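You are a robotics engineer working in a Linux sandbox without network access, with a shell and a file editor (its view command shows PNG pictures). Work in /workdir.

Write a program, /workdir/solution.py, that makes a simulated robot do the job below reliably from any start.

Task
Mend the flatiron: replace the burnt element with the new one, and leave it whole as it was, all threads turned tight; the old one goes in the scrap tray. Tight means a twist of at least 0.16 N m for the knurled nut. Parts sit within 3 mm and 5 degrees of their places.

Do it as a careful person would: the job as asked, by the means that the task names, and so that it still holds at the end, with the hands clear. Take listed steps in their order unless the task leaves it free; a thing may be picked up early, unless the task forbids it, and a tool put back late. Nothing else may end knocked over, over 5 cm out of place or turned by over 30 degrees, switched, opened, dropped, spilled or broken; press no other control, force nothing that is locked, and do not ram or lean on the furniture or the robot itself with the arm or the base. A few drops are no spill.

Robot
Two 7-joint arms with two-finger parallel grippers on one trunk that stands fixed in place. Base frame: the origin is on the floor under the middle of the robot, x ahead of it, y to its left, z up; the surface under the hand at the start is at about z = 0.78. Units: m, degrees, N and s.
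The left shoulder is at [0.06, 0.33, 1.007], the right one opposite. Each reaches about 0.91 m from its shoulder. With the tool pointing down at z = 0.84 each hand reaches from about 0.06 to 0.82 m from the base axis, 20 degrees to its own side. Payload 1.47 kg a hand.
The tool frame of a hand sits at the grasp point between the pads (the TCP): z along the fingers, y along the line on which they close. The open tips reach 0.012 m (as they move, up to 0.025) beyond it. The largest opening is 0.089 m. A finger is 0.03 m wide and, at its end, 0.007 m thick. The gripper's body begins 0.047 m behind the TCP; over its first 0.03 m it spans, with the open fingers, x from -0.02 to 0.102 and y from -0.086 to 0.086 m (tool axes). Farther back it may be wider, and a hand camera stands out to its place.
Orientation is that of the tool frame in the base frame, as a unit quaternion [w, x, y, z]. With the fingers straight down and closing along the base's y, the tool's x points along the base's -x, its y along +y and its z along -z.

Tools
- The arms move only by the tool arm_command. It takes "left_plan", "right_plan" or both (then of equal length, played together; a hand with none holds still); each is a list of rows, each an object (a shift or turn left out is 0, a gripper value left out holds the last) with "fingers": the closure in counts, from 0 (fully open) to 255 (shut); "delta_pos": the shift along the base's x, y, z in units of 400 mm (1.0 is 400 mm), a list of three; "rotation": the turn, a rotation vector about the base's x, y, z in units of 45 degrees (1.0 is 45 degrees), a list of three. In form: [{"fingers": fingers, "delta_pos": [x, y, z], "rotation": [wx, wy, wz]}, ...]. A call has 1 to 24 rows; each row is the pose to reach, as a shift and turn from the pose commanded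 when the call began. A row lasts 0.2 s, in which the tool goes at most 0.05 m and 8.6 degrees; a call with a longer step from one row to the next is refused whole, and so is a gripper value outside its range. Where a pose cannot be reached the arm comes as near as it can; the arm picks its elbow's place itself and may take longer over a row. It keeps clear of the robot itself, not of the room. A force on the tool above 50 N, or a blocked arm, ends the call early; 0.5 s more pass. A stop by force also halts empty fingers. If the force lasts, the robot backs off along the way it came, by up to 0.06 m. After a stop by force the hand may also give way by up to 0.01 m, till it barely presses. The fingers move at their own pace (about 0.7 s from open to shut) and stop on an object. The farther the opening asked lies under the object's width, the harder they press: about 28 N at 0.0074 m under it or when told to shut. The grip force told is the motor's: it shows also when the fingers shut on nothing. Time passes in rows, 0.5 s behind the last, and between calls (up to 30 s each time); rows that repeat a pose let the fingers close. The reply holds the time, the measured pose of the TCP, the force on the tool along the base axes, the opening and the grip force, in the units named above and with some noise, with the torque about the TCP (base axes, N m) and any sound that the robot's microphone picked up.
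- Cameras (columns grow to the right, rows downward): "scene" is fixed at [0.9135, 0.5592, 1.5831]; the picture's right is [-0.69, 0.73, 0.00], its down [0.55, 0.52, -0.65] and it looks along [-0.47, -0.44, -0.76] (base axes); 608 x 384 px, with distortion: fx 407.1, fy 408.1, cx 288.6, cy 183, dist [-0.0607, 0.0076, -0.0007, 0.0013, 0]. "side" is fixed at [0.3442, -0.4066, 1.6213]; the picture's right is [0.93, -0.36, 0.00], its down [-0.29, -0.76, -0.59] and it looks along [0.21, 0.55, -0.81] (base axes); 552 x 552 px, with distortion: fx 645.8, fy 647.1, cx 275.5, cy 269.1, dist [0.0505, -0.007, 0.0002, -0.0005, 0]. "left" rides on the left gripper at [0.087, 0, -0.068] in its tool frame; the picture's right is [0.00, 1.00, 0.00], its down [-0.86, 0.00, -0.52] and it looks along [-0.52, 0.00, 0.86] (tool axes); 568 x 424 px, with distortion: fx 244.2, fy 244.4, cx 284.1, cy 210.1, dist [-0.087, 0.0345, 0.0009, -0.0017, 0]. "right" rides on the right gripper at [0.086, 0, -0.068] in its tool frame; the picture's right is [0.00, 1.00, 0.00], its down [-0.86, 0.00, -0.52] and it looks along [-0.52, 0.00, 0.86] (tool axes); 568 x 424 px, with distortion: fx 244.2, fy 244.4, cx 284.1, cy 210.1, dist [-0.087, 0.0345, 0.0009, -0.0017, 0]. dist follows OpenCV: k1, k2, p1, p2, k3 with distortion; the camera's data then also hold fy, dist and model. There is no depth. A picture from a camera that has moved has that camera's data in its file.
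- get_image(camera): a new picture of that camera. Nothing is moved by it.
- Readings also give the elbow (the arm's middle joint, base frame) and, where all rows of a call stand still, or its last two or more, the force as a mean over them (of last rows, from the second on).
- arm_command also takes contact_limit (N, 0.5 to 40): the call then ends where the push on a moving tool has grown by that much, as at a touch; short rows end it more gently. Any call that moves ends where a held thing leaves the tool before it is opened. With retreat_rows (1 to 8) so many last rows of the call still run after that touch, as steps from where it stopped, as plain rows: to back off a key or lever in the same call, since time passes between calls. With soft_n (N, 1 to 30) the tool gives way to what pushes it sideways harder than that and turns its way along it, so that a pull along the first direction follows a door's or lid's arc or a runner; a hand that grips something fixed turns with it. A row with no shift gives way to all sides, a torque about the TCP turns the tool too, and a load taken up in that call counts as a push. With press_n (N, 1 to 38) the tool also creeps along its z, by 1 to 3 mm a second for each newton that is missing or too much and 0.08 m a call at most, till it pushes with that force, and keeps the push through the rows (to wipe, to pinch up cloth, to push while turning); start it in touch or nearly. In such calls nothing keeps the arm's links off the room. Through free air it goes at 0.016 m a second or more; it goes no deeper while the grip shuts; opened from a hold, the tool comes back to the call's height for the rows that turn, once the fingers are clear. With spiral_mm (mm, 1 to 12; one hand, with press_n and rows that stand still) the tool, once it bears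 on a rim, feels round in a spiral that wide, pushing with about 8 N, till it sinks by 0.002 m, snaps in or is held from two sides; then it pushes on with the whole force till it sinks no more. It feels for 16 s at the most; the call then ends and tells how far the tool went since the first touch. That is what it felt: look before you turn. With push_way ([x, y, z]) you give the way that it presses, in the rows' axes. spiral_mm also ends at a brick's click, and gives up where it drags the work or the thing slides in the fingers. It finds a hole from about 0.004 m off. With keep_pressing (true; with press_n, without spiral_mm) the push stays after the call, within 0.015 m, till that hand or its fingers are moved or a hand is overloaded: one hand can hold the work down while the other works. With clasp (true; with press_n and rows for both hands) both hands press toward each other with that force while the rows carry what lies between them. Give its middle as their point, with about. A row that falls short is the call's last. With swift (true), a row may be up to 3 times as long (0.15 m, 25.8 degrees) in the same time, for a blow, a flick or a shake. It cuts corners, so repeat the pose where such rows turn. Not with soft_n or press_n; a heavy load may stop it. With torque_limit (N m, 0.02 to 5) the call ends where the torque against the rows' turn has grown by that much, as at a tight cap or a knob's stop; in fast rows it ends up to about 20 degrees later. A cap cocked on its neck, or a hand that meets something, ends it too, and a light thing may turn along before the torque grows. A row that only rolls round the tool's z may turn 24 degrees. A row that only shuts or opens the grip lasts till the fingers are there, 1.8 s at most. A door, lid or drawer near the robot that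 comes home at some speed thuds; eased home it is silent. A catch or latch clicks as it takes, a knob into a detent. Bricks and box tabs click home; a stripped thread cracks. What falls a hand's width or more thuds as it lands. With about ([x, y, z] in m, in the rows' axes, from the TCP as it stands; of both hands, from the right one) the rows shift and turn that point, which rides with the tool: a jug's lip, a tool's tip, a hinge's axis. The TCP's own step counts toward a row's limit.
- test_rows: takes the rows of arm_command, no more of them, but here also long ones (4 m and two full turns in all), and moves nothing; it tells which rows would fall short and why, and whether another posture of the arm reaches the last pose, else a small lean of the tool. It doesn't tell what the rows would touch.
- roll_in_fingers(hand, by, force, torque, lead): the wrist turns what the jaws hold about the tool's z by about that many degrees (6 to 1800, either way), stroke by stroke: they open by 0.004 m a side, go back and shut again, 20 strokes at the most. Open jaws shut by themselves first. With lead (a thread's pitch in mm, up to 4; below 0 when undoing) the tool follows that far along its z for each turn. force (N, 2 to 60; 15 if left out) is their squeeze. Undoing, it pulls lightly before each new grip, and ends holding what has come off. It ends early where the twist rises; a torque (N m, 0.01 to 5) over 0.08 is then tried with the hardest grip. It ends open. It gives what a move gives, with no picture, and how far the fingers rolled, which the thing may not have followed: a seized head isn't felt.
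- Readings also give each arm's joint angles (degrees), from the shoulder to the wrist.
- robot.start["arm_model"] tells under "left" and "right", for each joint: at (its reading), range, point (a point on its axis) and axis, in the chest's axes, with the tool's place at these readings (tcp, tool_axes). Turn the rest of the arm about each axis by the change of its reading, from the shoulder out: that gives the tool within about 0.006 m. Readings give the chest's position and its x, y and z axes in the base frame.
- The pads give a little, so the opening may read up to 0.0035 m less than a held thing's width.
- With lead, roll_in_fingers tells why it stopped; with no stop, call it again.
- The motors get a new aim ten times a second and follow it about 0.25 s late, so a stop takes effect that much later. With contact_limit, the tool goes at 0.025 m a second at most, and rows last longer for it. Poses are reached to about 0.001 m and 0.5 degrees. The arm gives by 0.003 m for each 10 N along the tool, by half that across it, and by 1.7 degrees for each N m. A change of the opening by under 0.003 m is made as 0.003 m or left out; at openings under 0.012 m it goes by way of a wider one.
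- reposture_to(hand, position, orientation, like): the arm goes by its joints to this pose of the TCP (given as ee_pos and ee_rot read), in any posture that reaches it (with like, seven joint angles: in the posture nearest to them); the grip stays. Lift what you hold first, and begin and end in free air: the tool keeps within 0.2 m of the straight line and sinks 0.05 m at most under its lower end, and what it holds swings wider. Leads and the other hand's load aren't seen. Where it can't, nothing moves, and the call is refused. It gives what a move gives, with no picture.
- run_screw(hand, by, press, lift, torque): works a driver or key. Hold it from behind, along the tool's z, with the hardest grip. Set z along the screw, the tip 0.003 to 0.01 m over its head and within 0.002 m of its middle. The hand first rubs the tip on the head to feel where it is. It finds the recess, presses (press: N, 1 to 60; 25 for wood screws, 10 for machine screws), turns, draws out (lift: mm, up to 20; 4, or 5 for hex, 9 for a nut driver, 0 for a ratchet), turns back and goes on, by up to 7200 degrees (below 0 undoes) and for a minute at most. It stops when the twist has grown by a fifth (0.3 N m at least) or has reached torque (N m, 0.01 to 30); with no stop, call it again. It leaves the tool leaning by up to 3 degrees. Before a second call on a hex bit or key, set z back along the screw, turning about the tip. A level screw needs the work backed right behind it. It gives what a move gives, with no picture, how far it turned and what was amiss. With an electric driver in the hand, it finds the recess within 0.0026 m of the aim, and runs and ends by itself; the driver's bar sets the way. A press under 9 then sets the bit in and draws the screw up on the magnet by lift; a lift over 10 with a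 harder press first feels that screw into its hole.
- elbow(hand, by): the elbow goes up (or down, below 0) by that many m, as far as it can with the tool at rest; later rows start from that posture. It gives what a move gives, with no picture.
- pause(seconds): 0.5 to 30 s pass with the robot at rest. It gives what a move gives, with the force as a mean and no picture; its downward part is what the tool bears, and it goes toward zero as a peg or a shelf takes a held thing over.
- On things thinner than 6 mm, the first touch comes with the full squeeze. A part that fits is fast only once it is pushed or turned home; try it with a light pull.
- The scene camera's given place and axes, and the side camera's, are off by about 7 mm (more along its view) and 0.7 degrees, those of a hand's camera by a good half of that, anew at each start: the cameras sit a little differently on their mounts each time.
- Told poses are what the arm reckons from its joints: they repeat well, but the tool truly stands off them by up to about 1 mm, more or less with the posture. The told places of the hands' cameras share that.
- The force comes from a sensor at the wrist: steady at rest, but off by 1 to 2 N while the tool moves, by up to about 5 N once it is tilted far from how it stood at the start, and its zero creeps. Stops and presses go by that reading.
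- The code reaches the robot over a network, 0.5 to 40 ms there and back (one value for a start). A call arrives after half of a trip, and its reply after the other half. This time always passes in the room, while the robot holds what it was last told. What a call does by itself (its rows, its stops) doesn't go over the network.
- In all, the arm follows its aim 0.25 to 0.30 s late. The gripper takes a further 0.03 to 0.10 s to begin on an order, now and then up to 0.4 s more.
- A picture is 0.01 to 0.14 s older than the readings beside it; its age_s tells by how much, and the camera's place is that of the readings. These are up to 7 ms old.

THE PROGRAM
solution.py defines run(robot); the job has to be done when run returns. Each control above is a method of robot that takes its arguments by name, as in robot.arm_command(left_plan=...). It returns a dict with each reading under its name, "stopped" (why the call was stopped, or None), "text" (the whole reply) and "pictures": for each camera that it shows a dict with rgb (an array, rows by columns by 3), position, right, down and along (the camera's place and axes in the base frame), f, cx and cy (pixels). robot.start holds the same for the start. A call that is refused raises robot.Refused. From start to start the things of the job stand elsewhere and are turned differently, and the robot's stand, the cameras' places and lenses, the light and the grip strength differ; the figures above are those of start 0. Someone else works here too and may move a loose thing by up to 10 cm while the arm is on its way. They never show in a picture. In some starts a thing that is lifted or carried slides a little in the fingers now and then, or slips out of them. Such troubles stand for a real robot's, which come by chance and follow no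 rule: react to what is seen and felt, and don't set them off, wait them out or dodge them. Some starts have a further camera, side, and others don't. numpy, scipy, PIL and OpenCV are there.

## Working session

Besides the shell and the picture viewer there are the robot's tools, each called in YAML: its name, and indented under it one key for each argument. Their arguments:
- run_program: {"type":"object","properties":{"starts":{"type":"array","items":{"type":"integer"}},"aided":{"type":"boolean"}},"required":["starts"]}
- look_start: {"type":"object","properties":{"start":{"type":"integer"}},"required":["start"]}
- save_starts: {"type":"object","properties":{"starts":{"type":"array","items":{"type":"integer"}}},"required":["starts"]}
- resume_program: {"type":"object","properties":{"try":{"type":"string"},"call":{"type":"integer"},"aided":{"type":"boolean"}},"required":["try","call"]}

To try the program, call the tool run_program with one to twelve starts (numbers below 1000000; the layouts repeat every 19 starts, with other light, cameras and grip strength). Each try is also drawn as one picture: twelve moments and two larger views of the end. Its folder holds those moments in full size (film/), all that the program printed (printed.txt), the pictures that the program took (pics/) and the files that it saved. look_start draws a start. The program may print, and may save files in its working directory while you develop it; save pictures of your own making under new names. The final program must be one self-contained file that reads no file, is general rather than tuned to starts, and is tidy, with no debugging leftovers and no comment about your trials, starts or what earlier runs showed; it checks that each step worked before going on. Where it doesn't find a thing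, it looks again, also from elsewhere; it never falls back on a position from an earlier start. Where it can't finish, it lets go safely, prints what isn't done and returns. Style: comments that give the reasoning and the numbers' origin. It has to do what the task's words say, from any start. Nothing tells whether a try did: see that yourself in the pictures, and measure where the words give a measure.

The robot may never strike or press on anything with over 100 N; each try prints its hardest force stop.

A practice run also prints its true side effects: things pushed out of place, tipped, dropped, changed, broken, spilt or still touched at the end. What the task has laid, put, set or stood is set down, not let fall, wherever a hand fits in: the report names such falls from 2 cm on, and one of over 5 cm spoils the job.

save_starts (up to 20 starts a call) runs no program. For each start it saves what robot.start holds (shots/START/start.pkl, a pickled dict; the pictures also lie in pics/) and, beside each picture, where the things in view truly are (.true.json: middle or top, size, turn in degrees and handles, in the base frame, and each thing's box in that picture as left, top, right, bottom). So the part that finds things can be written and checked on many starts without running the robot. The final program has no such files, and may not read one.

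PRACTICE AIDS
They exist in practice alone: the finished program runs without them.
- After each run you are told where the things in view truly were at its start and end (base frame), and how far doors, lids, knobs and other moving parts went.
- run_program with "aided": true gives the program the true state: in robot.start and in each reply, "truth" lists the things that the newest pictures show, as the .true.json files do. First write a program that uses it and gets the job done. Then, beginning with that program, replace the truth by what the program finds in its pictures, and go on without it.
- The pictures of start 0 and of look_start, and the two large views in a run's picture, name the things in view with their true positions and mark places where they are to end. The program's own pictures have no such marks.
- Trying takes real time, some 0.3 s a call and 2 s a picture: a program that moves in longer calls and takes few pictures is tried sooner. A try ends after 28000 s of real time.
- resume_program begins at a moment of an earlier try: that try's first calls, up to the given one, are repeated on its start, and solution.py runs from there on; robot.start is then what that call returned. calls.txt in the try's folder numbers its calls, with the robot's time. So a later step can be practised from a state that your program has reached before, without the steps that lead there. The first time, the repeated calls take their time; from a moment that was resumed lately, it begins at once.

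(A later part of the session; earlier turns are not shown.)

```bash
cd /workdir && cat dev/x_p.py dev/pp.sh build.sh; ./build.sh dev dev/x_p.py
```

```text
# finding stage only
Job.steps = lambda self: [("finding", self.prepare)]
#!/bin/bash
# summary of the finding stage
for r in runs/$1_start*; do s=${r#*start}; echo -n "$s L$((s%19)) "; python3 - $r <<'P'
import sys,re
L=open(sys.argv[1]+'/log.txt').read().split('\n'); o=[]
for l in L:
    if 'TRANSFER' in l: break
    m=re.search(r'FIT (mat|scrap tray|new element) \[.*\] g\d+ score (\S+) tone \S+ seen (\d+) .*?(ERR \[(.*)\])',l)
    if m: o.append('%s %s/%s e%.0f'%(m[1][:3],m[2],m[3],max(abs(float(x)) for x in m[5].split()[:2])))
    m=re.search(r'=> lens .*\) (\S+) (\S+) ERR \[(.*)\] yaw (\S+)',l)
    if m: o.append('CAL %s %s e%.1f y%s'%(m[1],m[2],max(abs(float(x)) for x in m[3].split()[:2]),m[4]))
    m=re.search(r'=> front (\S+) left (\S+).*cpu (\S+)',l)
    if m: o.append('f%s l%s cpu%s'%m.groups())
    if 'Stopped' in l: o.append(l[:70])
print(' | '.join(o))
P
done
#!/bin/bash
# ./build.sh [dev [extra.py]] -> solution.py
cd /workdir
python3 - "$@" <<'P'
import glob,sys
s='\n'.join(open(f).read() for f in sorted(glob.glob('src/[a-g]_*.py')))
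if len(sys.argv)>1:
    for f in ['dev/log.py']+sys.argv[2:]: s+='\n'+open(f).read()
compile(s,'solution.py','exec'); open('solution.py','w').write(s); print(s.count('\n'),'lines')
P
1733 lines
```

run_program:
  starts: [2005,3026,3027,3028,3029,3030,3031,3032,3033,3034,3035,3036]
  aided: true

```text
start 2005: the program ran to its end; ended at 116 s after 43 calls; force stops 0; side effects: none; picture: runs/030_start2005/film.png
truly, at the start (base frame, m): flatiron base middle [0.707, 0.108, 0.843], turned -78.0 degrees; new element middle [0.697, 0.428, 0.804], turned 152.0 degrees; chrome hood middle [0.707, 0.108, 0.812], turned -78.0 degrees; red flatiron handle middle [0.703, 0.127, 0.853], turned -78.0 degrees; knurled nut middle [0.694, 0.167, 0.894], turned -78.0 degrees; knurled nut middle [0.715, 0.069, 0.894], turned -78.0 degrees; scrap top [0.746, -0.197, 0.784], turned -85.0 degrees
truly, at the end (base frame, m): flatiron base middle [0.683, 0.118, 0.843], turned -78.0 degrees; new element middle [0.697, 0.428, 0.804], turned 152.0 degrees; chrome hood middle [0.683, 0.118, 0.812], turned -78.0 degrees; red flatiron handle middle [0.679, 0.137, 0.853], turned -78.0 degrees; knurled nut middle [0.671, 0.176, 0.894], turned -78.0 degrees; knurled nut middle [0.692, 0.079, 0.894], turned -78.0 degrees; scrap top [0.746, -0.197, 0.784], turned -85.0 degrees
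The flatiron is mended, and the burnt element is in the scrap tray.
end t 115.6 pictures 10

start 3026: the program ran to its end; ended at 112 s after 33 calls; force stops 0; side effects: none; picture: runs/030_start3026/film.png
truly, at the start (base frame, m): flatiron base middle [0.641, 0.144, 0.843], turned -61.0 degrees; new element middle [0.641, 0.389, 0.805], turned -32.0 degrees; chrome hood middle [0.641, 0.144, 0.812], turned -61.0 degrees; red flatiron handle middle [0.632, 0.161, 0.853], turned -61.0 degrees; knurled nut middle [0.613, 0.197, 0.894], turned -61.0 degrees; knurled nut middle [0.661, 0.109, 0.894], turned -61.0 degrees; scrap top [0.655, -0.186, 0.784], turned -82.0 degrees; scrap tray middle [0.655, -0.186, 0.791], turned -82.0 degrees
truly, at the end (base frame, m): flatiron base middle [0.641, 0.144, 0.843], turned -61.0 degrees; new element middle [0.641, 0.389, 0.805], turned -32.0 degrees; chrome hood middle [0.641, 0.144, 0.812], turned -61.0 degrees; red flatiron handle middle [0.632, 0.161, 0.853], turned -61.0 degrees; knurled nut middle [0.613, 0.197, 0.894], turned -61.0 degrees; knurled nut middle [0.661, 0.109, 0.894], turned -61.0 degrees; scrap top [0.655, -0.186, 0.784], turned -82.0 degrees; element rest middle [0.646, 0.422, 0.788], turned -79.0 degrees
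The flatiron is mended, and the burnt element is in the scrap tray.
end t 111.9 pictures 9

start 3027: the program ran to its end; ended at 124 s after 43 calls; force stops 0; side effects: none; picture: runs/030_start3027/film.png
truly, at the start (base frame, m): flatiron base middle [0.712, 0.124, 0.843], turned -100.0 degrees; new element middle [0.737, 0.375, 0.804], turned -126.0 degrees; chrome hood middle [0.712, 0.124, 0.812], turned -100.0 degrees; red flatiron handle middle [0.715, 0.143, 0.853], turned -100.0 degrees; knurled nut middle [0.722, 0.183, 0.894], turned -100.0 degrees; knurled nut middle [0.705, 0.085, 0.894], turned -100.0 degrees; scrap top [0.741, -0.152, 0.784], turned -90.0 degrees
truly, at the end (base frame, m): flatiron base middle [0.695, 0.129, 0.843], turned -100.0 degrees; new element middle [0.737, 0.375, 0.804], turned -126.0 degrees; chrome hood middle [0.695, 0.129, 0.812], turned -100.0 degrees; red flatiron handle middle [0.699, 0.148, 0.853], turned -100.0 degrees; knurled nut middle [0.706, 0.187, 0.894], turned -100.0 degrees; knurled nut middle [0.688, 0.089, 0.894], turned -100.0 degrees; scrap top [0.741, -0.152, 0.784], turned -90.0 degrees
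The flatiron is mended, and the burnt element is in the scrap tray.
end t 124.1 pictures 10

start 3028: the program ran to its end; ended at 105 s after 33 calls; force stops 0; side effects: none; picture: runs/030_start3028/film.png
truly, at the start (base frame, m): flatiron base middle [0.611, 0.102, 0.843], turned -74.0 degrees; new element middle [0.651, 0.438, 0.8], turned 149.0 degrees; chrome hood middle [0.611, 0.102, 0.812], turned -74.0 degrees; red flatiron handle middle [0.606, 0.12, 0.853], turned -74.0 degrees; knurled nut middle [0.595, 0.159, 0.894], turned -74.0 degrees; knurled nut middle [0.623, 0.063, 0.894], turned -74.0 degrees; scrap top [0.641, -0.238, 0.784], turned -85.0 degrees; grey silicone mat middle [0.611, 0.102, 0.782], turned -74.0 degrees; scrap tray middle [0.641, -0.238, 0.791], turned -85.0 degrees
truly, at the end (base frame, m): flatiron base middle [0.611, 0.102, 0.843], turned -74.0 degrees; new element middle [0.651, 0.438, 0.8], turned 149.0 degrees; chrome hood middle [0.611, 0.102, 0.812], turned -74.0 degrees; red flatiron handle middle [0.606, 0.12, 0.853], turned -74.0 degrees; knurled nut middle [0.595, 0.159, 0.894], turned -74.0 degrees; knurled nut middle [0.623, 0.063, 0.894], turned -74.0 degrees; scrap top [0.641, -0.238, 0.784], turned -85.0 degrees; element rest middle [0.7, 0.416, 0.788], turned -90.0 degrees
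The flatiron is mended, and the burnt element is in the scrap tray.
end t 104.8 pictures 9

start 3029: the program ran to its end; ended at 103 s after 33 calls; force stops 0; side effects: none; picture: runs/030_start3029/film.png
truly, at the start (base frame, m): flatiron base middle [0.641, 0.2, 0.843], turned -99.0 degrees; new element middle [0.615, 0.516, 0.804], turned 161.0 degrees; chrome hood middle [0.641, 0.2, 0.812], turned -99.0 degrees; red flatiron handle middle [0.644, 0.218, 0.853], turned -99.0 degrees; knurled nut middle [0.65, 0.259, 0.894], turned -99.0 degrees; knurled nut middle [0.635, 0.16, 0.894], turned -99.0 degrees; scrap top [0.603, -0.07, 0.784], turned -89.0 degrees; scrap tray middle [0.603, -0.07, 0.791], turned -89.0 degrees
truly, at the end (base frame, m): flatiron base middle [0.641, 0.2, 0.843], turned -99.0 degrees; new element middle [0.615, 0.516, 0.804], turned 161.0 degrees; chrome hood middle [0.641, 0.2, 0.812], turned -99.0 degrees; red flatiron handle middle [0.644, 0.218, 0.853], turned -99.0 degrees; knurled nut middle [0.65, 0.259, 0.894], turned -99.0 degrees; knurled nut middle [0.635, 0.16, 0.894], turned -99.0 degrees; scrap top [0.603, -0.07, 0.784], turned -89.0 degrees; grey silicone mat middle [0.641, 0.2, 0.782], turned -99.0 degrees; element rest middle [0.665, 0.488, 0.788], turned -73.0 degrees
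The flatiron is mended, and the burnt element is in the scrap tray.
end t 103.4 pictures 9

start 3030: the program ran to its end; ended at 101 s after 33 calls; force stops 0; side effects: none; picture: runs/030_start3030/film.png
truly, at the start (base frame, m): flatiron base middle [0.586, 0.191, 0.843], turned -70.0 degrees; new element middle [0.592, 0.486, 0.805], turned -62.0 degrees; chrome hood middle [0.586, 0.191, 0.812], turned -70.0 degrees; red flatiron handle middle [0.58, 0.209, 0.853], turned -70.0 degrees; knurled nut middle [0.566, 0.247, 0.894], turned -70.0 degrees; knurled nut middle [0.6, 0.153, 0.894], turned -70.0 degrees; scrap top [0.547, -0.097, 0.784], turned -88.0 degrees; scrap tray middle [0.547, -0.097, 0.791], turned -88.0 degrees; element rest middle [0.633, 0.482, 0.788], turned -95.0 degrees; grey silicone mat middle [0.586, 0.191, 0.782], turned -70.0 degrees
truly, at the end (base frame, m): flatiron base middle [0.586, 0.191, 0.843], turned -70.0 degrees; new element middle [0.592, 0.486, 0.805], turned -62.0 degrees; chrome hood middle [0.586, 0.191, 0.812], turned -70.0 degrees; red flatiron handle middle [0.58, 0.209, 0.853], turned -70.0 degrees; knurled nut middle [0.566, 0.247, 0.894], turned -70.0 degrees; knurled nut middle [0.6, 0.153, 0.894], turned -70.0 degrees; scrap top [0.547, -0.097, 0.784], turned -88.0 degrees; grey silicone mat middle [0.586, 0.191, 0.782], turned -70.0 degrees; element rest middle [0.633, 0.482, 0.788], turned -95.0 degrees
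The flatiron is mended, and the burnt element is in the scrap tray.
end t 101.1 pictures 9

start 3031: the program ran to its end; ended at 116 s after 43 calls; force stops 0; side effects: none; picture: runs/030_start3031/film.png
truly, at the start (base frame, m): flatiron base middle [0.707, 0.108, 0.843], turned -78.0 degrees; new element middle [0.697, 0.428, 0.804], turned 152.0 degrees; chrome hood middle [0.707, 0.108, 0.812], turned -78.0 degrees; red flatiron handle middle [0.703, 0.127, 0.853], turned -78.0 degrees; knurled nut middle [0.694, 0.167, 0.894], turned -78.0 degrees; knurled nut middle [0.715, 0.069, 0.894], turned -78.0 degrees; scrap top [0.746, -0.197, 0.784], turned -85.0 degrees
truly, at the end (base frame, m): flatiron base middle [0.683, 0.117, 0.843], turned -78.0 degrees; new element middle [0.697, 0.428, 0.804], turned 152.0 degrees; chrome hood middle [0.683, 0.117, 0.812], turned -78.0 degrees; red flatiron handle middle [0.679, 0.136, 0.853], turned -78.0 degrees; knurled nut middle [0.67, 0.175, 0.894], turned -78.0 degrees; knurled nut middle [0.691, 0.077, 0.894], turned -78.0 degrees; scrap top [0.746, -0.197, 0.784], turned -85.0 degrees
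The flatiron is mended, and the burnt element is in the scrap tray.
end t 116.5 pictures 10

start 3032: the program ran to its end; ended at 108 s after 33 calls; force stops 0; side effects: none; picture: runs/030_start3032/film.png
truly, at the start (base frame, m): flatiron base middle [0.523, 0.102, 0.843], turned -93.0 degrees; new element middle [0.619, 0.405, 0.802], turned -171.0 degrees; chrome hood middle [0.523, 0.102, 0.812], turned -93.0 degrees; red flatiron handle middle [0.525, 0.121, 0.853], turned -93.0 degrees; knurled nut middle [0.527, 0.161, 0.894], turned -93.0 degrees; knurled nut middle [0.521, 0.062, 0.894], turned -93.0 degrees; scrap top [0.59, -0.216, 0.784], turned -80.0 degrees; grey silicone mat middle [0.523, 0.102, 0.782], turned -93.0 degrees; element rest middle [0.628, 0.362, 0.788], turned -80.0 degrees; scrap tray middle [0.59, -0.216, 0.791], turned -80.0 degrees
truly, at the end (base frame, m): flatiron base middle [0.523, 0.102, 0.843], turned -93.0 degrees; new element middle [0.619, 0.405, 0.802], turned -171.0 degrees; chrome hood middle [0.523, 0.102, 0.812], turned -93.0 degrees; red flatiron handle middle [0.525, 0.121, 0.853], turned -93.0 degrees; knurled nut middle [0.527, 0.161, 0.894], turned -93.0 degrees; knurled nut middle [0.521, 0.062, 0.894], turned -93.0 degrees; scrap top [0.59, -0.216, 0.784], turned -80.0 degrees; element rest middle [0.628, 0.362, 0.788], turned -80.0 degrees; grey silicone mat middle [0.523, 0.102, 0.782], turned -93.0 degrees
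The flatiron is mended, and the burnt element is in the scrap tray.
end t 108.1 pictures 9

start 3033: the program ran to its end; ended at 108 s after 33 calls; force stops 0; side effects: none; picture: runs/030_start3033/film.png
truly, at the start (base frame, m): flatiron base middle [0.584, 0.15, 0.843], turned -97.0 degrees; new element middle [0.602, 0.522, 0.804], turned 59.0 degrees; chrome hood middle [0.584, 0.15, 0.812], turned -97.0 degrees; red flatiron handle middle [0.587, 0.169, 0.853], turned -97.0 degrees; knurled nut middle [0.592, 0.209, 0.894], turned -97.0 degrees; knurled nut middle [0.579, 0.11, 0.894], turned -97.0 degrees; scrap top [0.578, -0.128, 0.784], turned -90.0 degrees; scrap tray middle [0.578, -0.128, 0.791], turned -90.0 degrees; grey silicone mat middle [0.584, 0.15, 0.782], turned -97.0 degrees; element rest middle [0.619, 0.449, 0.788], turned -98.0 degrees
truly, at the end (base frame, m): flatiron base middle [0.584, 0.15, 0.843], turned -97.0 degrees; new element middle [0.602, 0.522, 0.804], turned 59.0 degrees; chrome hood middle [0.584, 0.15, 0.812], turned -97.0 degrees; red flatiron handle middle [0.587, 0.169, 0.853], turned -97.0 degrees; knurled nut middle [0.592, 0.209, 0.894], turned -97.0 degrees; knurled nut middle [0.579, 0.11, 0.894], turned -97.0 degrees; scrap top [0.578, -0.128, 0.784], turned -90.0 degrees; element rest middle [0.619, 0.449, 0.788], turned -98.0 degrees; grey silicone mat middle [0.584, 0.15, 0.782], turned -97.0 degrees
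The flatiron is mended, and the burnt element is in the scrap tray.
end t 108.3 pictures 9

start 3034: the program ran to its end; ended at 112 s after 33 calls; force stops 0; side effects: none; picture: runs/030_start3034/film.png
truly, at the start (base frame, m): flatiron base middle [0.59, 0.087, 0.843], turned -96.0 degrees; new element middle [0.565, 0.359, 0.802], turned 103.0 degrees; chrome hood middle [0.59, 0.087, 0.812], turned -96.0 degrees; red flatiron handle middle [0.592, 0.106, 0.853], turned -96.0 degrees; knurled nut middle [0.596, 0.146, 0.894], turned -96.0 degrees; knurled nut middle [0.586, 0.047, 0.894], turned -96.0 degrees; scrap top [0.572, -0.211, 0.784], turned -76.0 degrees; scrap tray middle [0.572, -0.211, 0.791], turned -76.0 degrees; grey silicone mat middle [0.59, 0.087, 0.782], turned -96.0 degrees
truly, at the end (base frame, m): flatiron base middle [0.59, 0.087, 0.843], turned -96.0 degrees; new element middle [0.565, 0.359, 0.802], turned 103.0 degrees; chrome hood middle [0.59, 0.087, 0.812], turned -96.0 degrees; red flatiron handle middle [0.592, 0.106, 0.853], turned -96.0 degrees; knurled nut middle [0.596, 0.146, 0.894], turned -96.0 degrees; knurled nut middle [0.586, 0.047, 0.894], turned -96.0 degrees; scrap top [0.572, -0.211, 0.784], turned -76.0 degrees; element rest middle [0.619, 0.357, 0.788], turned -80.0 degrees
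The flatiron is mended, and the burnt element is in the scrap tray.
end t 112.2 pictures 9

start 3035: the program ran to its end; ended at 109 s after 33 calls; force stops 0; side effects: none; picture: runs/030_start3035/film.png
truly, at the start (base frame, m): flatiron base middle [0.572, 0.194, 0.843], turned -93.0 degrees; new element middle [0.567, 0.517, 0.798], turned -154.0 degrees; chrome hood middle [0.572, 0.194, 0.812], turned -93.0 degrees; red flatiron handle middle [0.573, 0.213, 0.853], turned -93.0 degrees; knurled nut middle [0.575, 0.253, 0.894], turned -93.0 degrees; knurled nut middle [0.57, 0.153, 0.894], turned -93.0 degrees; scrap top [0.579, -0.135, 0.784], turned -92.0 degrees; scrap tray middle [0.579, -0.135, 0.791], turned -92.0 degrees; grey silicone mat middle [0.572, 0.194, 0.782], turned -93.0 degrees
truly, at the end (base frame, m): flatiron base middle [0.572, 0.194, 0.843], turned -93.0 degrees; new element middle [0.567, 0.517, 0.798], turned -154.0 degrees; chrome hood middle [0.572, 0.194, 0.812], turned -93.0 degrees; red flatiron handle middle [0.573, 0.213, 0.853], turned -93.0 degrees; knurled nut middle [0.575, 0.253, 0.894], turned -93.0 degrees; knurled nut middle [0.57, 0.153, 0.894], turned -93.0 degrees; scrap top [0.579, -0.135, 0.784], turned -92.0 degrees; grey silicone mat middle [0.572, 0.194, 0.782], turned -93.0 degrees; element rest middle [0.66, 0.453, 0.788], turned -89.0 degrees
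The flatiron is mended, and the burnt element is in the scrap tray.
end t 108.7 pictures 9

start 3036: the program ran to its end; ended at 106 s after 33 calls; force stops 0; side effects: none; picture: runs/030_start3036/film.png
truly, at the start (base frame, m): flatiron base middle [0.663, 0.079, 0.843], turned -80.0 degrees; new element middle [0.663, 0.438, 0.804], turned 98.0 degrees; chrome hood middle [0.663, 0.079, 0.812], turned -80.0 degrees; red flatiron handle middle [0.66, 0.097, 0.853], turned -80.0 degrees; knurled nut middle [0.654, 0.137, 0.894], turned -80.0 degrees; knurled nut middle [0.67, 0.039, 0.894], turned -80.0 degrees; scrap top [0.652, -0.202, 0.784], turned -87.0 degrees; scrap tray middle [0.652, -0.202, 0.791], turned -87.0 degrees
truly, at the end (base frame, m): flatiron base middle [0.663, 0.079, 0.843], turned -80.0 degrees; new element middle [0.663, 0.438, 0.804], turned 98.0 degrees; chrome hood middle [0.663, 0.079, 0.812], turned -80.0 degrees; red flatiron handle middle [0.66, 0.097, 0.853], turned -80.0 degrees; knurled nut middle [0.654, 0.137, 0.894], turned -80.0 degrees; knurled nut middle [0.67, 0.039, 0.894], turned -80.0 degrees; scrap top [0.652, -0.202, 0.784], turned -87.0 degrees; element rest middle [0.715, 0.388, 0.788], turned -58.0 degrees
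The flatiron is mended, and the burnt element is in the scrap tray.
end t 106.4 pictures 9
```

```bash
cd /workdir && ./build.sh >/dev/null; dev/pp.sh 030 | cut -c1-260; ./build.sh dev dev/x_p.py
```

```text
2005 L10 mat 0.72/176 e12 | mat 0.84/65 e11 | mat 0.89/96 e10 | mat 0.88/82 e8 | CAL 0.50 0.87 e0.3 y0.0 | scr 0.68/153 e5 | new 0.65/643 e1 | new 0.76/543 e1 | f0.580 l0.550 cpu2.8
3026 L5 mat 0.77/180 e6 | mat 0.89/85 e4 | mat 0.88/85 e7 | mat 0.91/91 e7 | CAL 0.58 0.90 e0.4 y-0.4 | scr 0.66/136 e4 | new 0.76/811 e0 | new 0.79/552 e0 | f0.480 l0.600 cpu1.7
3027 L6 mat 0.76/179 e5 | mat 0.92/79 e3 | mat 0.91/96 e2 | mat 0.91/72 e2 | CAL 0.62 0.90 e0.6 y-0.2 | scr 0.82/143 e3 | new 0.72/608 e0 | new 0.82/551 e0 | f0.580 l0.600 cpu5.2
3028 L7 mat 0.83/188 e2 | mat 0.89/83 e3 | mat 0.86/86 e4 | mat 0.89/90 e3 | CAL 0.55 0.88 e0.7 y0.1 | scr 0.62/116 e4 | new 0.75/652 e0 | new 0.79/561 e0 | f0.480 l0.550 cpu4.5
3029 L8 mat 0.68/189 e2 | mat 0.90/91 e2 | mat 0.90/90 e4 | mat 0.89/93 e2 | CAL 0.62 0.88 e0.6 y0.3 | scr 0.65/157 e4 | new 0.80/782 e1 | new 0.83/541 e1 | f0.480 l0.648 cpu6.0
3030 L9 mat 0.74/193 e5 | mat 0.81/83 e8 | mat 0.73/73 e7 | mat 0.83/88 e8 | CAL 0.46 0.82 e0.5 y-0.1 | scr 0.49/140 e6 | new 0.58/835 e1 | new 0.65/543 e0 | f0.430 l0.650 cpu5.2
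3031 L10 mat 0.70/177 e2 | mat 0.86/79 e6 | mat 0.87/97 e5 | mat 0.87/88 e5 | CAL 0.49 0.85 e0.2 y0.1 | scr 0.71/147 e5 | new 0.63/609 e1 | new 0.77/554 e1 | f0.580 l0.550 cpu2.7
3032 L11 mat 0.81/201 e5 | mat 0.89/86 e4 | mat 0.89/84 e5 | mat 0.91/86 e4 | CAL 0.57 0.90 e0.5 y-0.1 | scr 0.62/109 e3 | new 0.78/671 e1 | new 0.81/549 e0 | f0.430 l0.550 cpu3.4
3033 L12 mat 0.68/201 e2 | mat 0.89/86 e3 | mat 0.84/91 e5 | mat 0.87/87 e4 | CAL 0.56 0.88 e0.8 y-0.5 | scr 0.62/138 e6 | new 0.69/846 e1 | new 0.77/553 e1 | f0.430 l0.600 cpu3.1
3034 L13 mat 0.70/191 e5 | mat 0.88/84 e4 | mat 0.86/91 e4 | mat 0.87/84 e3 | CAL 0.56 0.88 e0.9 y0.3 | scr 0.62/107 e3 | new 0.71/838 e2 | new 0.72/560 e1 | f0.432 l0.550 cpu2.6
3035 L14 mat 0.66/201 e5 | mat 0.87/92 e4 | mat 0.85/92 e1 | mat 0.86/89 e4 | CAL 0.50 0.86 e1.4 y-0.5 | scr 0.65/136 e5 | new 0.51/817 e2 | new 0.64/544 e1 | f0.430 l0.648 cpu4.0
3036 L15 mat 0.73/184 e4 | mat 0.85/83 e5 | mat 0.87/72 e4 | mat 0.89/89 e5 | CAL 0.54 0.87 e0.1 y-0.3 | scr 0.57/133 e6 | new 0.74/721 e0 | new 0.76/547 e0 | f0.530 l0.550 cpu6.0
1733 lines
```

```bash
cd /workdir && ./build.sh && cat src/a_geom.py src/b_shape.py src/c_parts.py; awk 'length>120' solution.py | wc -l; grep -n -i "open(\|pickle\|truth\|debug\|start [0-9]" solution.py
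```

```text
1650 lines
"""Mend the flatiron: strip it down, swap the element and build it up again.

The left hand does the work and its camera does the measuring. Every part has a small
edge model, which is fitted to the pictures before each grip, and again in the hand
before the part goes over the studs. Lengths are in m and angles in degrees; a pose is
a 4 x 4 matrix.
"""
from contextlib import suppress
from functools import partial
from itertools import cycle

import cv2
import numpy as np
from scipy.spatial import ConvexHull, HalfspaceIntersection
from scipy.spatial.transform import Rotation

MM = 0.001
X, Y, Z = np.eye(3)
STILL = np.zeros(3)


# ---------------------------------------------------------------- poses

def shift(*offset):
    T = np.eye(4)
    T[:3, 3] = np.ravel(offset)
    return T


def turn(rotvec):
    T = np.eye(4)
    T[:3, :3] = cv2.Rodrigues(np.radians(np.asarray(rotvec, float)))[0]
    return T


def flat(x, y, z, yaw):
    return shift(x, y, z) @ turn(yaw * Z)


def turn_of(T):
    return shift(-T[:3, 3]) @ T


def inv(T):
    return np.linalg.inv(T)


def carry(T, points):
    return np.asarray(points) @ T[:3, :3].T + T[:3, 3]


def norm(v):
    return np.linalg.norm(v, axis=-1)


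def unit(v):
    return v / np.maximum(norm(v), 1e-12)[..., None]


def wrap(angle):
    return (angle + 180) % 360 - 180


def yaw_of(T):
    return np.degrees(np.arctan2(T[1, 0] - T[0, 1], T[0, 0] + T[1, 1]))


def tilt_of(T):
    return np.degrees(np.arccos(np.clip(T[2, 2], -1, 1)))


def step_between(A, B):
    """The shift and the turn (base axes, about A's origin) that take pose A to pose B."""
    spin = Rotation.from_matrix(B[:3, :3] @ A[:3, :3].T).as_rotvec(degrees=True)
    return B[:3, 3] - A[:3, 3], spin


def at_height(T, z):
    return shift(0, 0, z - T[2, 3]) @ T


def stepped(T, offset, spin=STILL):
    """T shifted and turned along the base's axes, about its own origin."""
    return shift(T[:3, 3] + offset) @ turn(spin) @ shift(-T[:3, 3]) @ T


# ---------------------------------------------------------------- edge models

EDGE, DARK, LINE = range(3)  # kinds of edge: any step; darker inside; a thin dark line


def box(x0, x1, y0, y1):
    return np.array([[x0, y0], [x1, y0], [x1, y1], [x0, y1]], float)


def disc(x, y, radius, corners=24):
    a = np.linspace(0, 2 * np.pi, corners, endpoint=False)
    return np.c_[x + radius * np.cos(a), y + radius * np.sin(a)]


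def level(outline, z):
    return np.c_[outline, np.full(len(outline), z)]


def prism(outline, z0, z1, top=None):
    return np.r_[level(outline, z0), level(outline if top is None else top, z1)]


def planes_of(points):
    return np.unique(ConvexHull(points).equations.round(7), axis=0)


def hidden_by(solids, points, eye):
    """Which points have one of these convex solids (lists of planes) between them and the eye."""
    rays = eye - points
    starts = points + 0.4 * MM * unit(rays)
    hidden = np.zeros(len(points), bool)
    for planes in solids:
        outside = starts @ planes[:, :3].T + planes[:, 3]
        slope = rays @ planes[:, :3].T
        t = -outside / np.where(np.abs(slope) < 1e-12, 1e-12, slope)
        enters = np.where(slope < 0, t, 0).max(axis=1, initial=0)
        leaves = np.where(slope >= 0, t, 1).min(axis=1, initial=1)
        hidden |= enters < leaves
    return hidden


class Shape:
    """Convex solids and surface marks, given in mm, kept as points along their edges."""

    def __init__(self, name, spacing=4.0):
        self.name, self.spacing = name, spacing
        self.solids, self.hulls = [], []
        self.samples = np.zeros((0, 18))
        self.patches = []

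    @property
    def corners(self):
        return np.concatenate(self.hulls)

    def _edge(self, a, b, faces, outward, crease, kind, weight):
        length = norm(b - a)
        count = max(1, round(length / self.spacing))
        at = a + np.outer((np.arange(count) + 0.5) / count, b - a)
        rest = np.r_[(b - a) / length, faces[0], faces[1], outward, crease, kind,
                     weight * length / count / self.spacing]
        self.samples = np.r_[self.samples, np.c_[at * MM, np.tile(rest, (count, 1))]]

    def solid(self, points, kind=EDGE, weight=1.0, creases=0.0):
        """Its outline shows as `kind`; edges between two faces in view count by `creases`."""
        hull = ConvexHull(points)
        normals = hull.equations[:, :3]
        for i, neighbours in enumerate(hull.neighbors):
            for j in neighbours[neighbours > i]:
                bend = normals[i] @ normals[j]
                if weight and bend < 0.9999:
                    a, b = points[np.intersect1d(hull.simplices[i], hull.simplices[j])]
                    self._edge(a, b, normals[[i, j]], unit(normals[i] + normals[j]),
                               creases * (bend < 0.75), kind, weight)
        self.solids.append(planes_of(points * MM))
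        self.hulls.append(points[hull.vertices] * MM)
        return self

    def mark(self, path, z, kind=EDGE, weight=1.0, closed=True):
        """A figure on a face that looks up; closed ones run anticlockwise."""
        points = level(path, z)
        for a, b in list(zip(points, np.roll(points, -1, axis=0)))[:None if closed else -1]:
            self._edge(a, b, (Z, Z), np.cross(unit(b - a), Z), -1, kind, weight)
        return self

    def colour(self, tint, points, z):
        self.patches += [(tint, p * MM) for p in level(np.array(points, float), z)]
        return self

    def add(self, other, T):
        """Take in another shape, at the pose T."""
        s = other.samples.copy()
        s[:, :15] = (s[:, :15].reshape(-1, 3) @ T[:3, :3].T).reshape(-1, 15)
        s[:, :3] += T[:3, 3]
        self.samples = np.r_[self.samples, s]
        self.solids += [planes @ inv(T) for planes in other.solids]
        self.hulls += [carry(T, points) for points in other.hulls]
        self.patches += [(tint, carry(T, p)) for tint, p in other.patches]
        return self

    def facing(self, eye):
        """Points, tangents, outward directions, kinds and weights of the edges seen from eye."""
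        s = self.samples
        to_eye = unit(eye - s[:, :3])
        first, second = ((s[:, k:k + 3] * to_eye).sum(axis=1) > 0 for k in (6, 9))
        inner = first & second
        weight = s[:, 17] * np.where(inner, np.abs(s[:, 15]), first | second)
        kind = np.where(inner & (s[:, 15] > 0), EDGE, s[:, 16]).astype(int)
        keep = weight > 0
        keep[keep] = ~hidden_by(self.solids, s[keep, :3], eye)
        return s[keep, :3], s[keep, 3:6], s[keep, 12:15], kind[keep], weight[keep]


# ---------------------------------------------------------------- the parts
# Sizes in mm, as they measure in the hand camera. A part's origin lies midway between its
# two holes, on its underside, with x toward the nose. Colours are shares of the table's white.

STUDS = (-50, 50)


def outline(inset=0.0, heel=-90.0):
    """The sole's outline, drawn in all round and cut off at the heel; the parts above share it."""
    side = np.array([[-90, 44], [-83.8, 49.8], [-60, 53.4], [-30, 53.9], [4.5, 50.5], [34, 43.2],
                     [63.4, 31], [89, 16.4], [108.5, 2]])
    lines = ConvexHull(np.r_[side, side * [1, -1]]).equations + [0, 0, inset]
    return HalfspaceIntersection(np.r_[lines, [[-1, 0, heel]]], np.zeros(2)).intersections


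def make_base():
    shape = Shape("base").solid(prism(outline(), 0, 8), creases=1)
    for x in STUDS:
        shape.solid(prism(disc(x, 0, 2.6, 12), 8, 118), weight=0.4)
    return shape.colour((0.8, 0.8, 0.8), [(-85, 25), (-85, -25), (-40, 50), (-40, -50), (103, 0)], 8)


def make_element(name, colour, burnt):
    rim = outline(6.8)
    side = np.array(sorted(rim[rim[:, 1] > 0].tolist()))
    shape = Shape(name).solid(prism(rim, 0, 2.5))
    shape.solid(prism(box(-80.9, -66.2, -16.8, 16.8), 2.5, 16), creases=1)
    for x in STUDS:
        shape.mark(disc(x, 0, 3.2, 12), 2.5, DARK, 3)
    for y in (-1, 1):
        shape.mark(disc(-74, 9 * y, 3, 8), 16.5, weight=1.5)
        for x in -59.3 + 5.52 * np.arange(25):  # the turns of the wire, a little aslant
            end = np.interp(x, *side.T) - 5.5
            slant = 0.03 * (end - 9)
            if not (burnt and y < 0 and -12 < x < 22):  # where the scorch covers them
                shape.mark([[x + slant, 9 * y], [x - slant, end * y]], 2.5, LINE, 0.25, closed=False)
    return shape.colour(colour, [(-72, 30), (-72, -30), (-25, 0), (0, 0), (25, 0), (80, 0)], 2.5)


def make_plate():
    shape = Shape("pressure plate").solid(prism(outline(8.8, heel=-62), 0, 6), DARK)
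    shape.solid(prism(box(-34.4, 34.4, -6.3, 6.3), 6, 20.3), weight=0.3, creases=1)
    for x in STUDS:
        shape.mark(disc(x, 0, 3.3, 12), 6, weight=2)
    spots = [(x, y) for x in (-50, -15, 20) for y in (-30, 30)] + [(70, 0)]
    return shape.colour((0.35, 0.34, 0.34), spots, 6)


def make_hood():
    shell = np.r_[level(outline(0.3), 0), level(outline(2.6), 23), level(outline(3.9), 26)]
    shape = Shape("hood").solid(shell, weight=0.7).solid(prism(disc(0, 0, 18.9), 26, 40), DARK)
    for x in STUDS:
        shape.mark(disc(x, 0, 3.3, 12), 26, weight=2)
    return shape.colour((0.33, 0.33, 0.34), disc(0, 0, 15, 6), 40)


def make_handle():
    shape = Shape("handle", 3)
    for x in STUDS:
        shape.solid(prism(disc(x, 0, 12.9), 0, 70), creases=1).mark(disc(x, 0, 5, 12), 70, DARK, 2)
    shape.solid(np.r_[prism(box(-45, 45, -11.3, 11.3), 53, 66), prism(box(-45, 45, -8.5, 8.5), 50, 68.7)])
    shape.solid(prism(box(-81, -55, -11.6, 11.6), 15, 37.6))  # the socket, and its two pins
    for y in (-6, 6):
        shape.solid(prism(disc(y, 26.4, 2, 8), -89.7, -78)[:, [2, 0, 1]])
    red = (0.52, 0.24, 0.24)
    return shape.colour(red, [(-25, 0), (0, 0), (25, 0)], 69).colour(red, [(-73, 0)], 37.6)


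def make_nut():
    shape = Shape("nut", 2).solid(prism(disc(0, 0, 12.95), 0, 12), creases=1)
    shape.mark(disc(0, 0, 3.6, 12), 12, weight=1.5)
    for radius, count, z in ((8.5, 6, 11.9), (12.8, 12, 6), (8.5, 6, 0.1)):  # any side may lie uppermost
        shape.colour((0.62, 0.52, 0.24), disc(0, 0, radius, count), z)
    return shape


def make_tray():
    shape = Shape("scrap tray", 8).solid(prism(box(-117.5, 117.5, -67.5, 67.5), 0, 22))
    spots = [(x, y) for x in (-95, -50, 0, 50, 95) for y in (-45, 45)]
    return shape.colour((0.85, 0.27, 0.26), spots, 4)


def make_mat():
    shape = Shape("mat", 8).solid(prism(box(-124.7, 124.7, -74.7, 74.7), 0, 4), DARK)
    spots = [(x, y) for x in (-115, -40, 40, 115) for y in (-66, 66)]
    return shape.colour((0.5, 0.52, 0.55), spots, 4)


BASE, PLATE, HOOD, HANDLE, NUT = make_base(), make_plate(), make_hood(), make_handle(), make_nut()
NEW = make_element("new element", (0.85, 0.84, 0.75), burnt=False)
BURNT = make_element("burnt element", (0.52, 0.39, 0.29), burnt=True)
TRAY, MAT = make_tray(), make_mat()

0
```

```bash
cd /workdir && cp solution.py dev/solution_031.py && rm -rf dev/src_031 && cp -r src dev/src_031
```

```text
(no output)
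```

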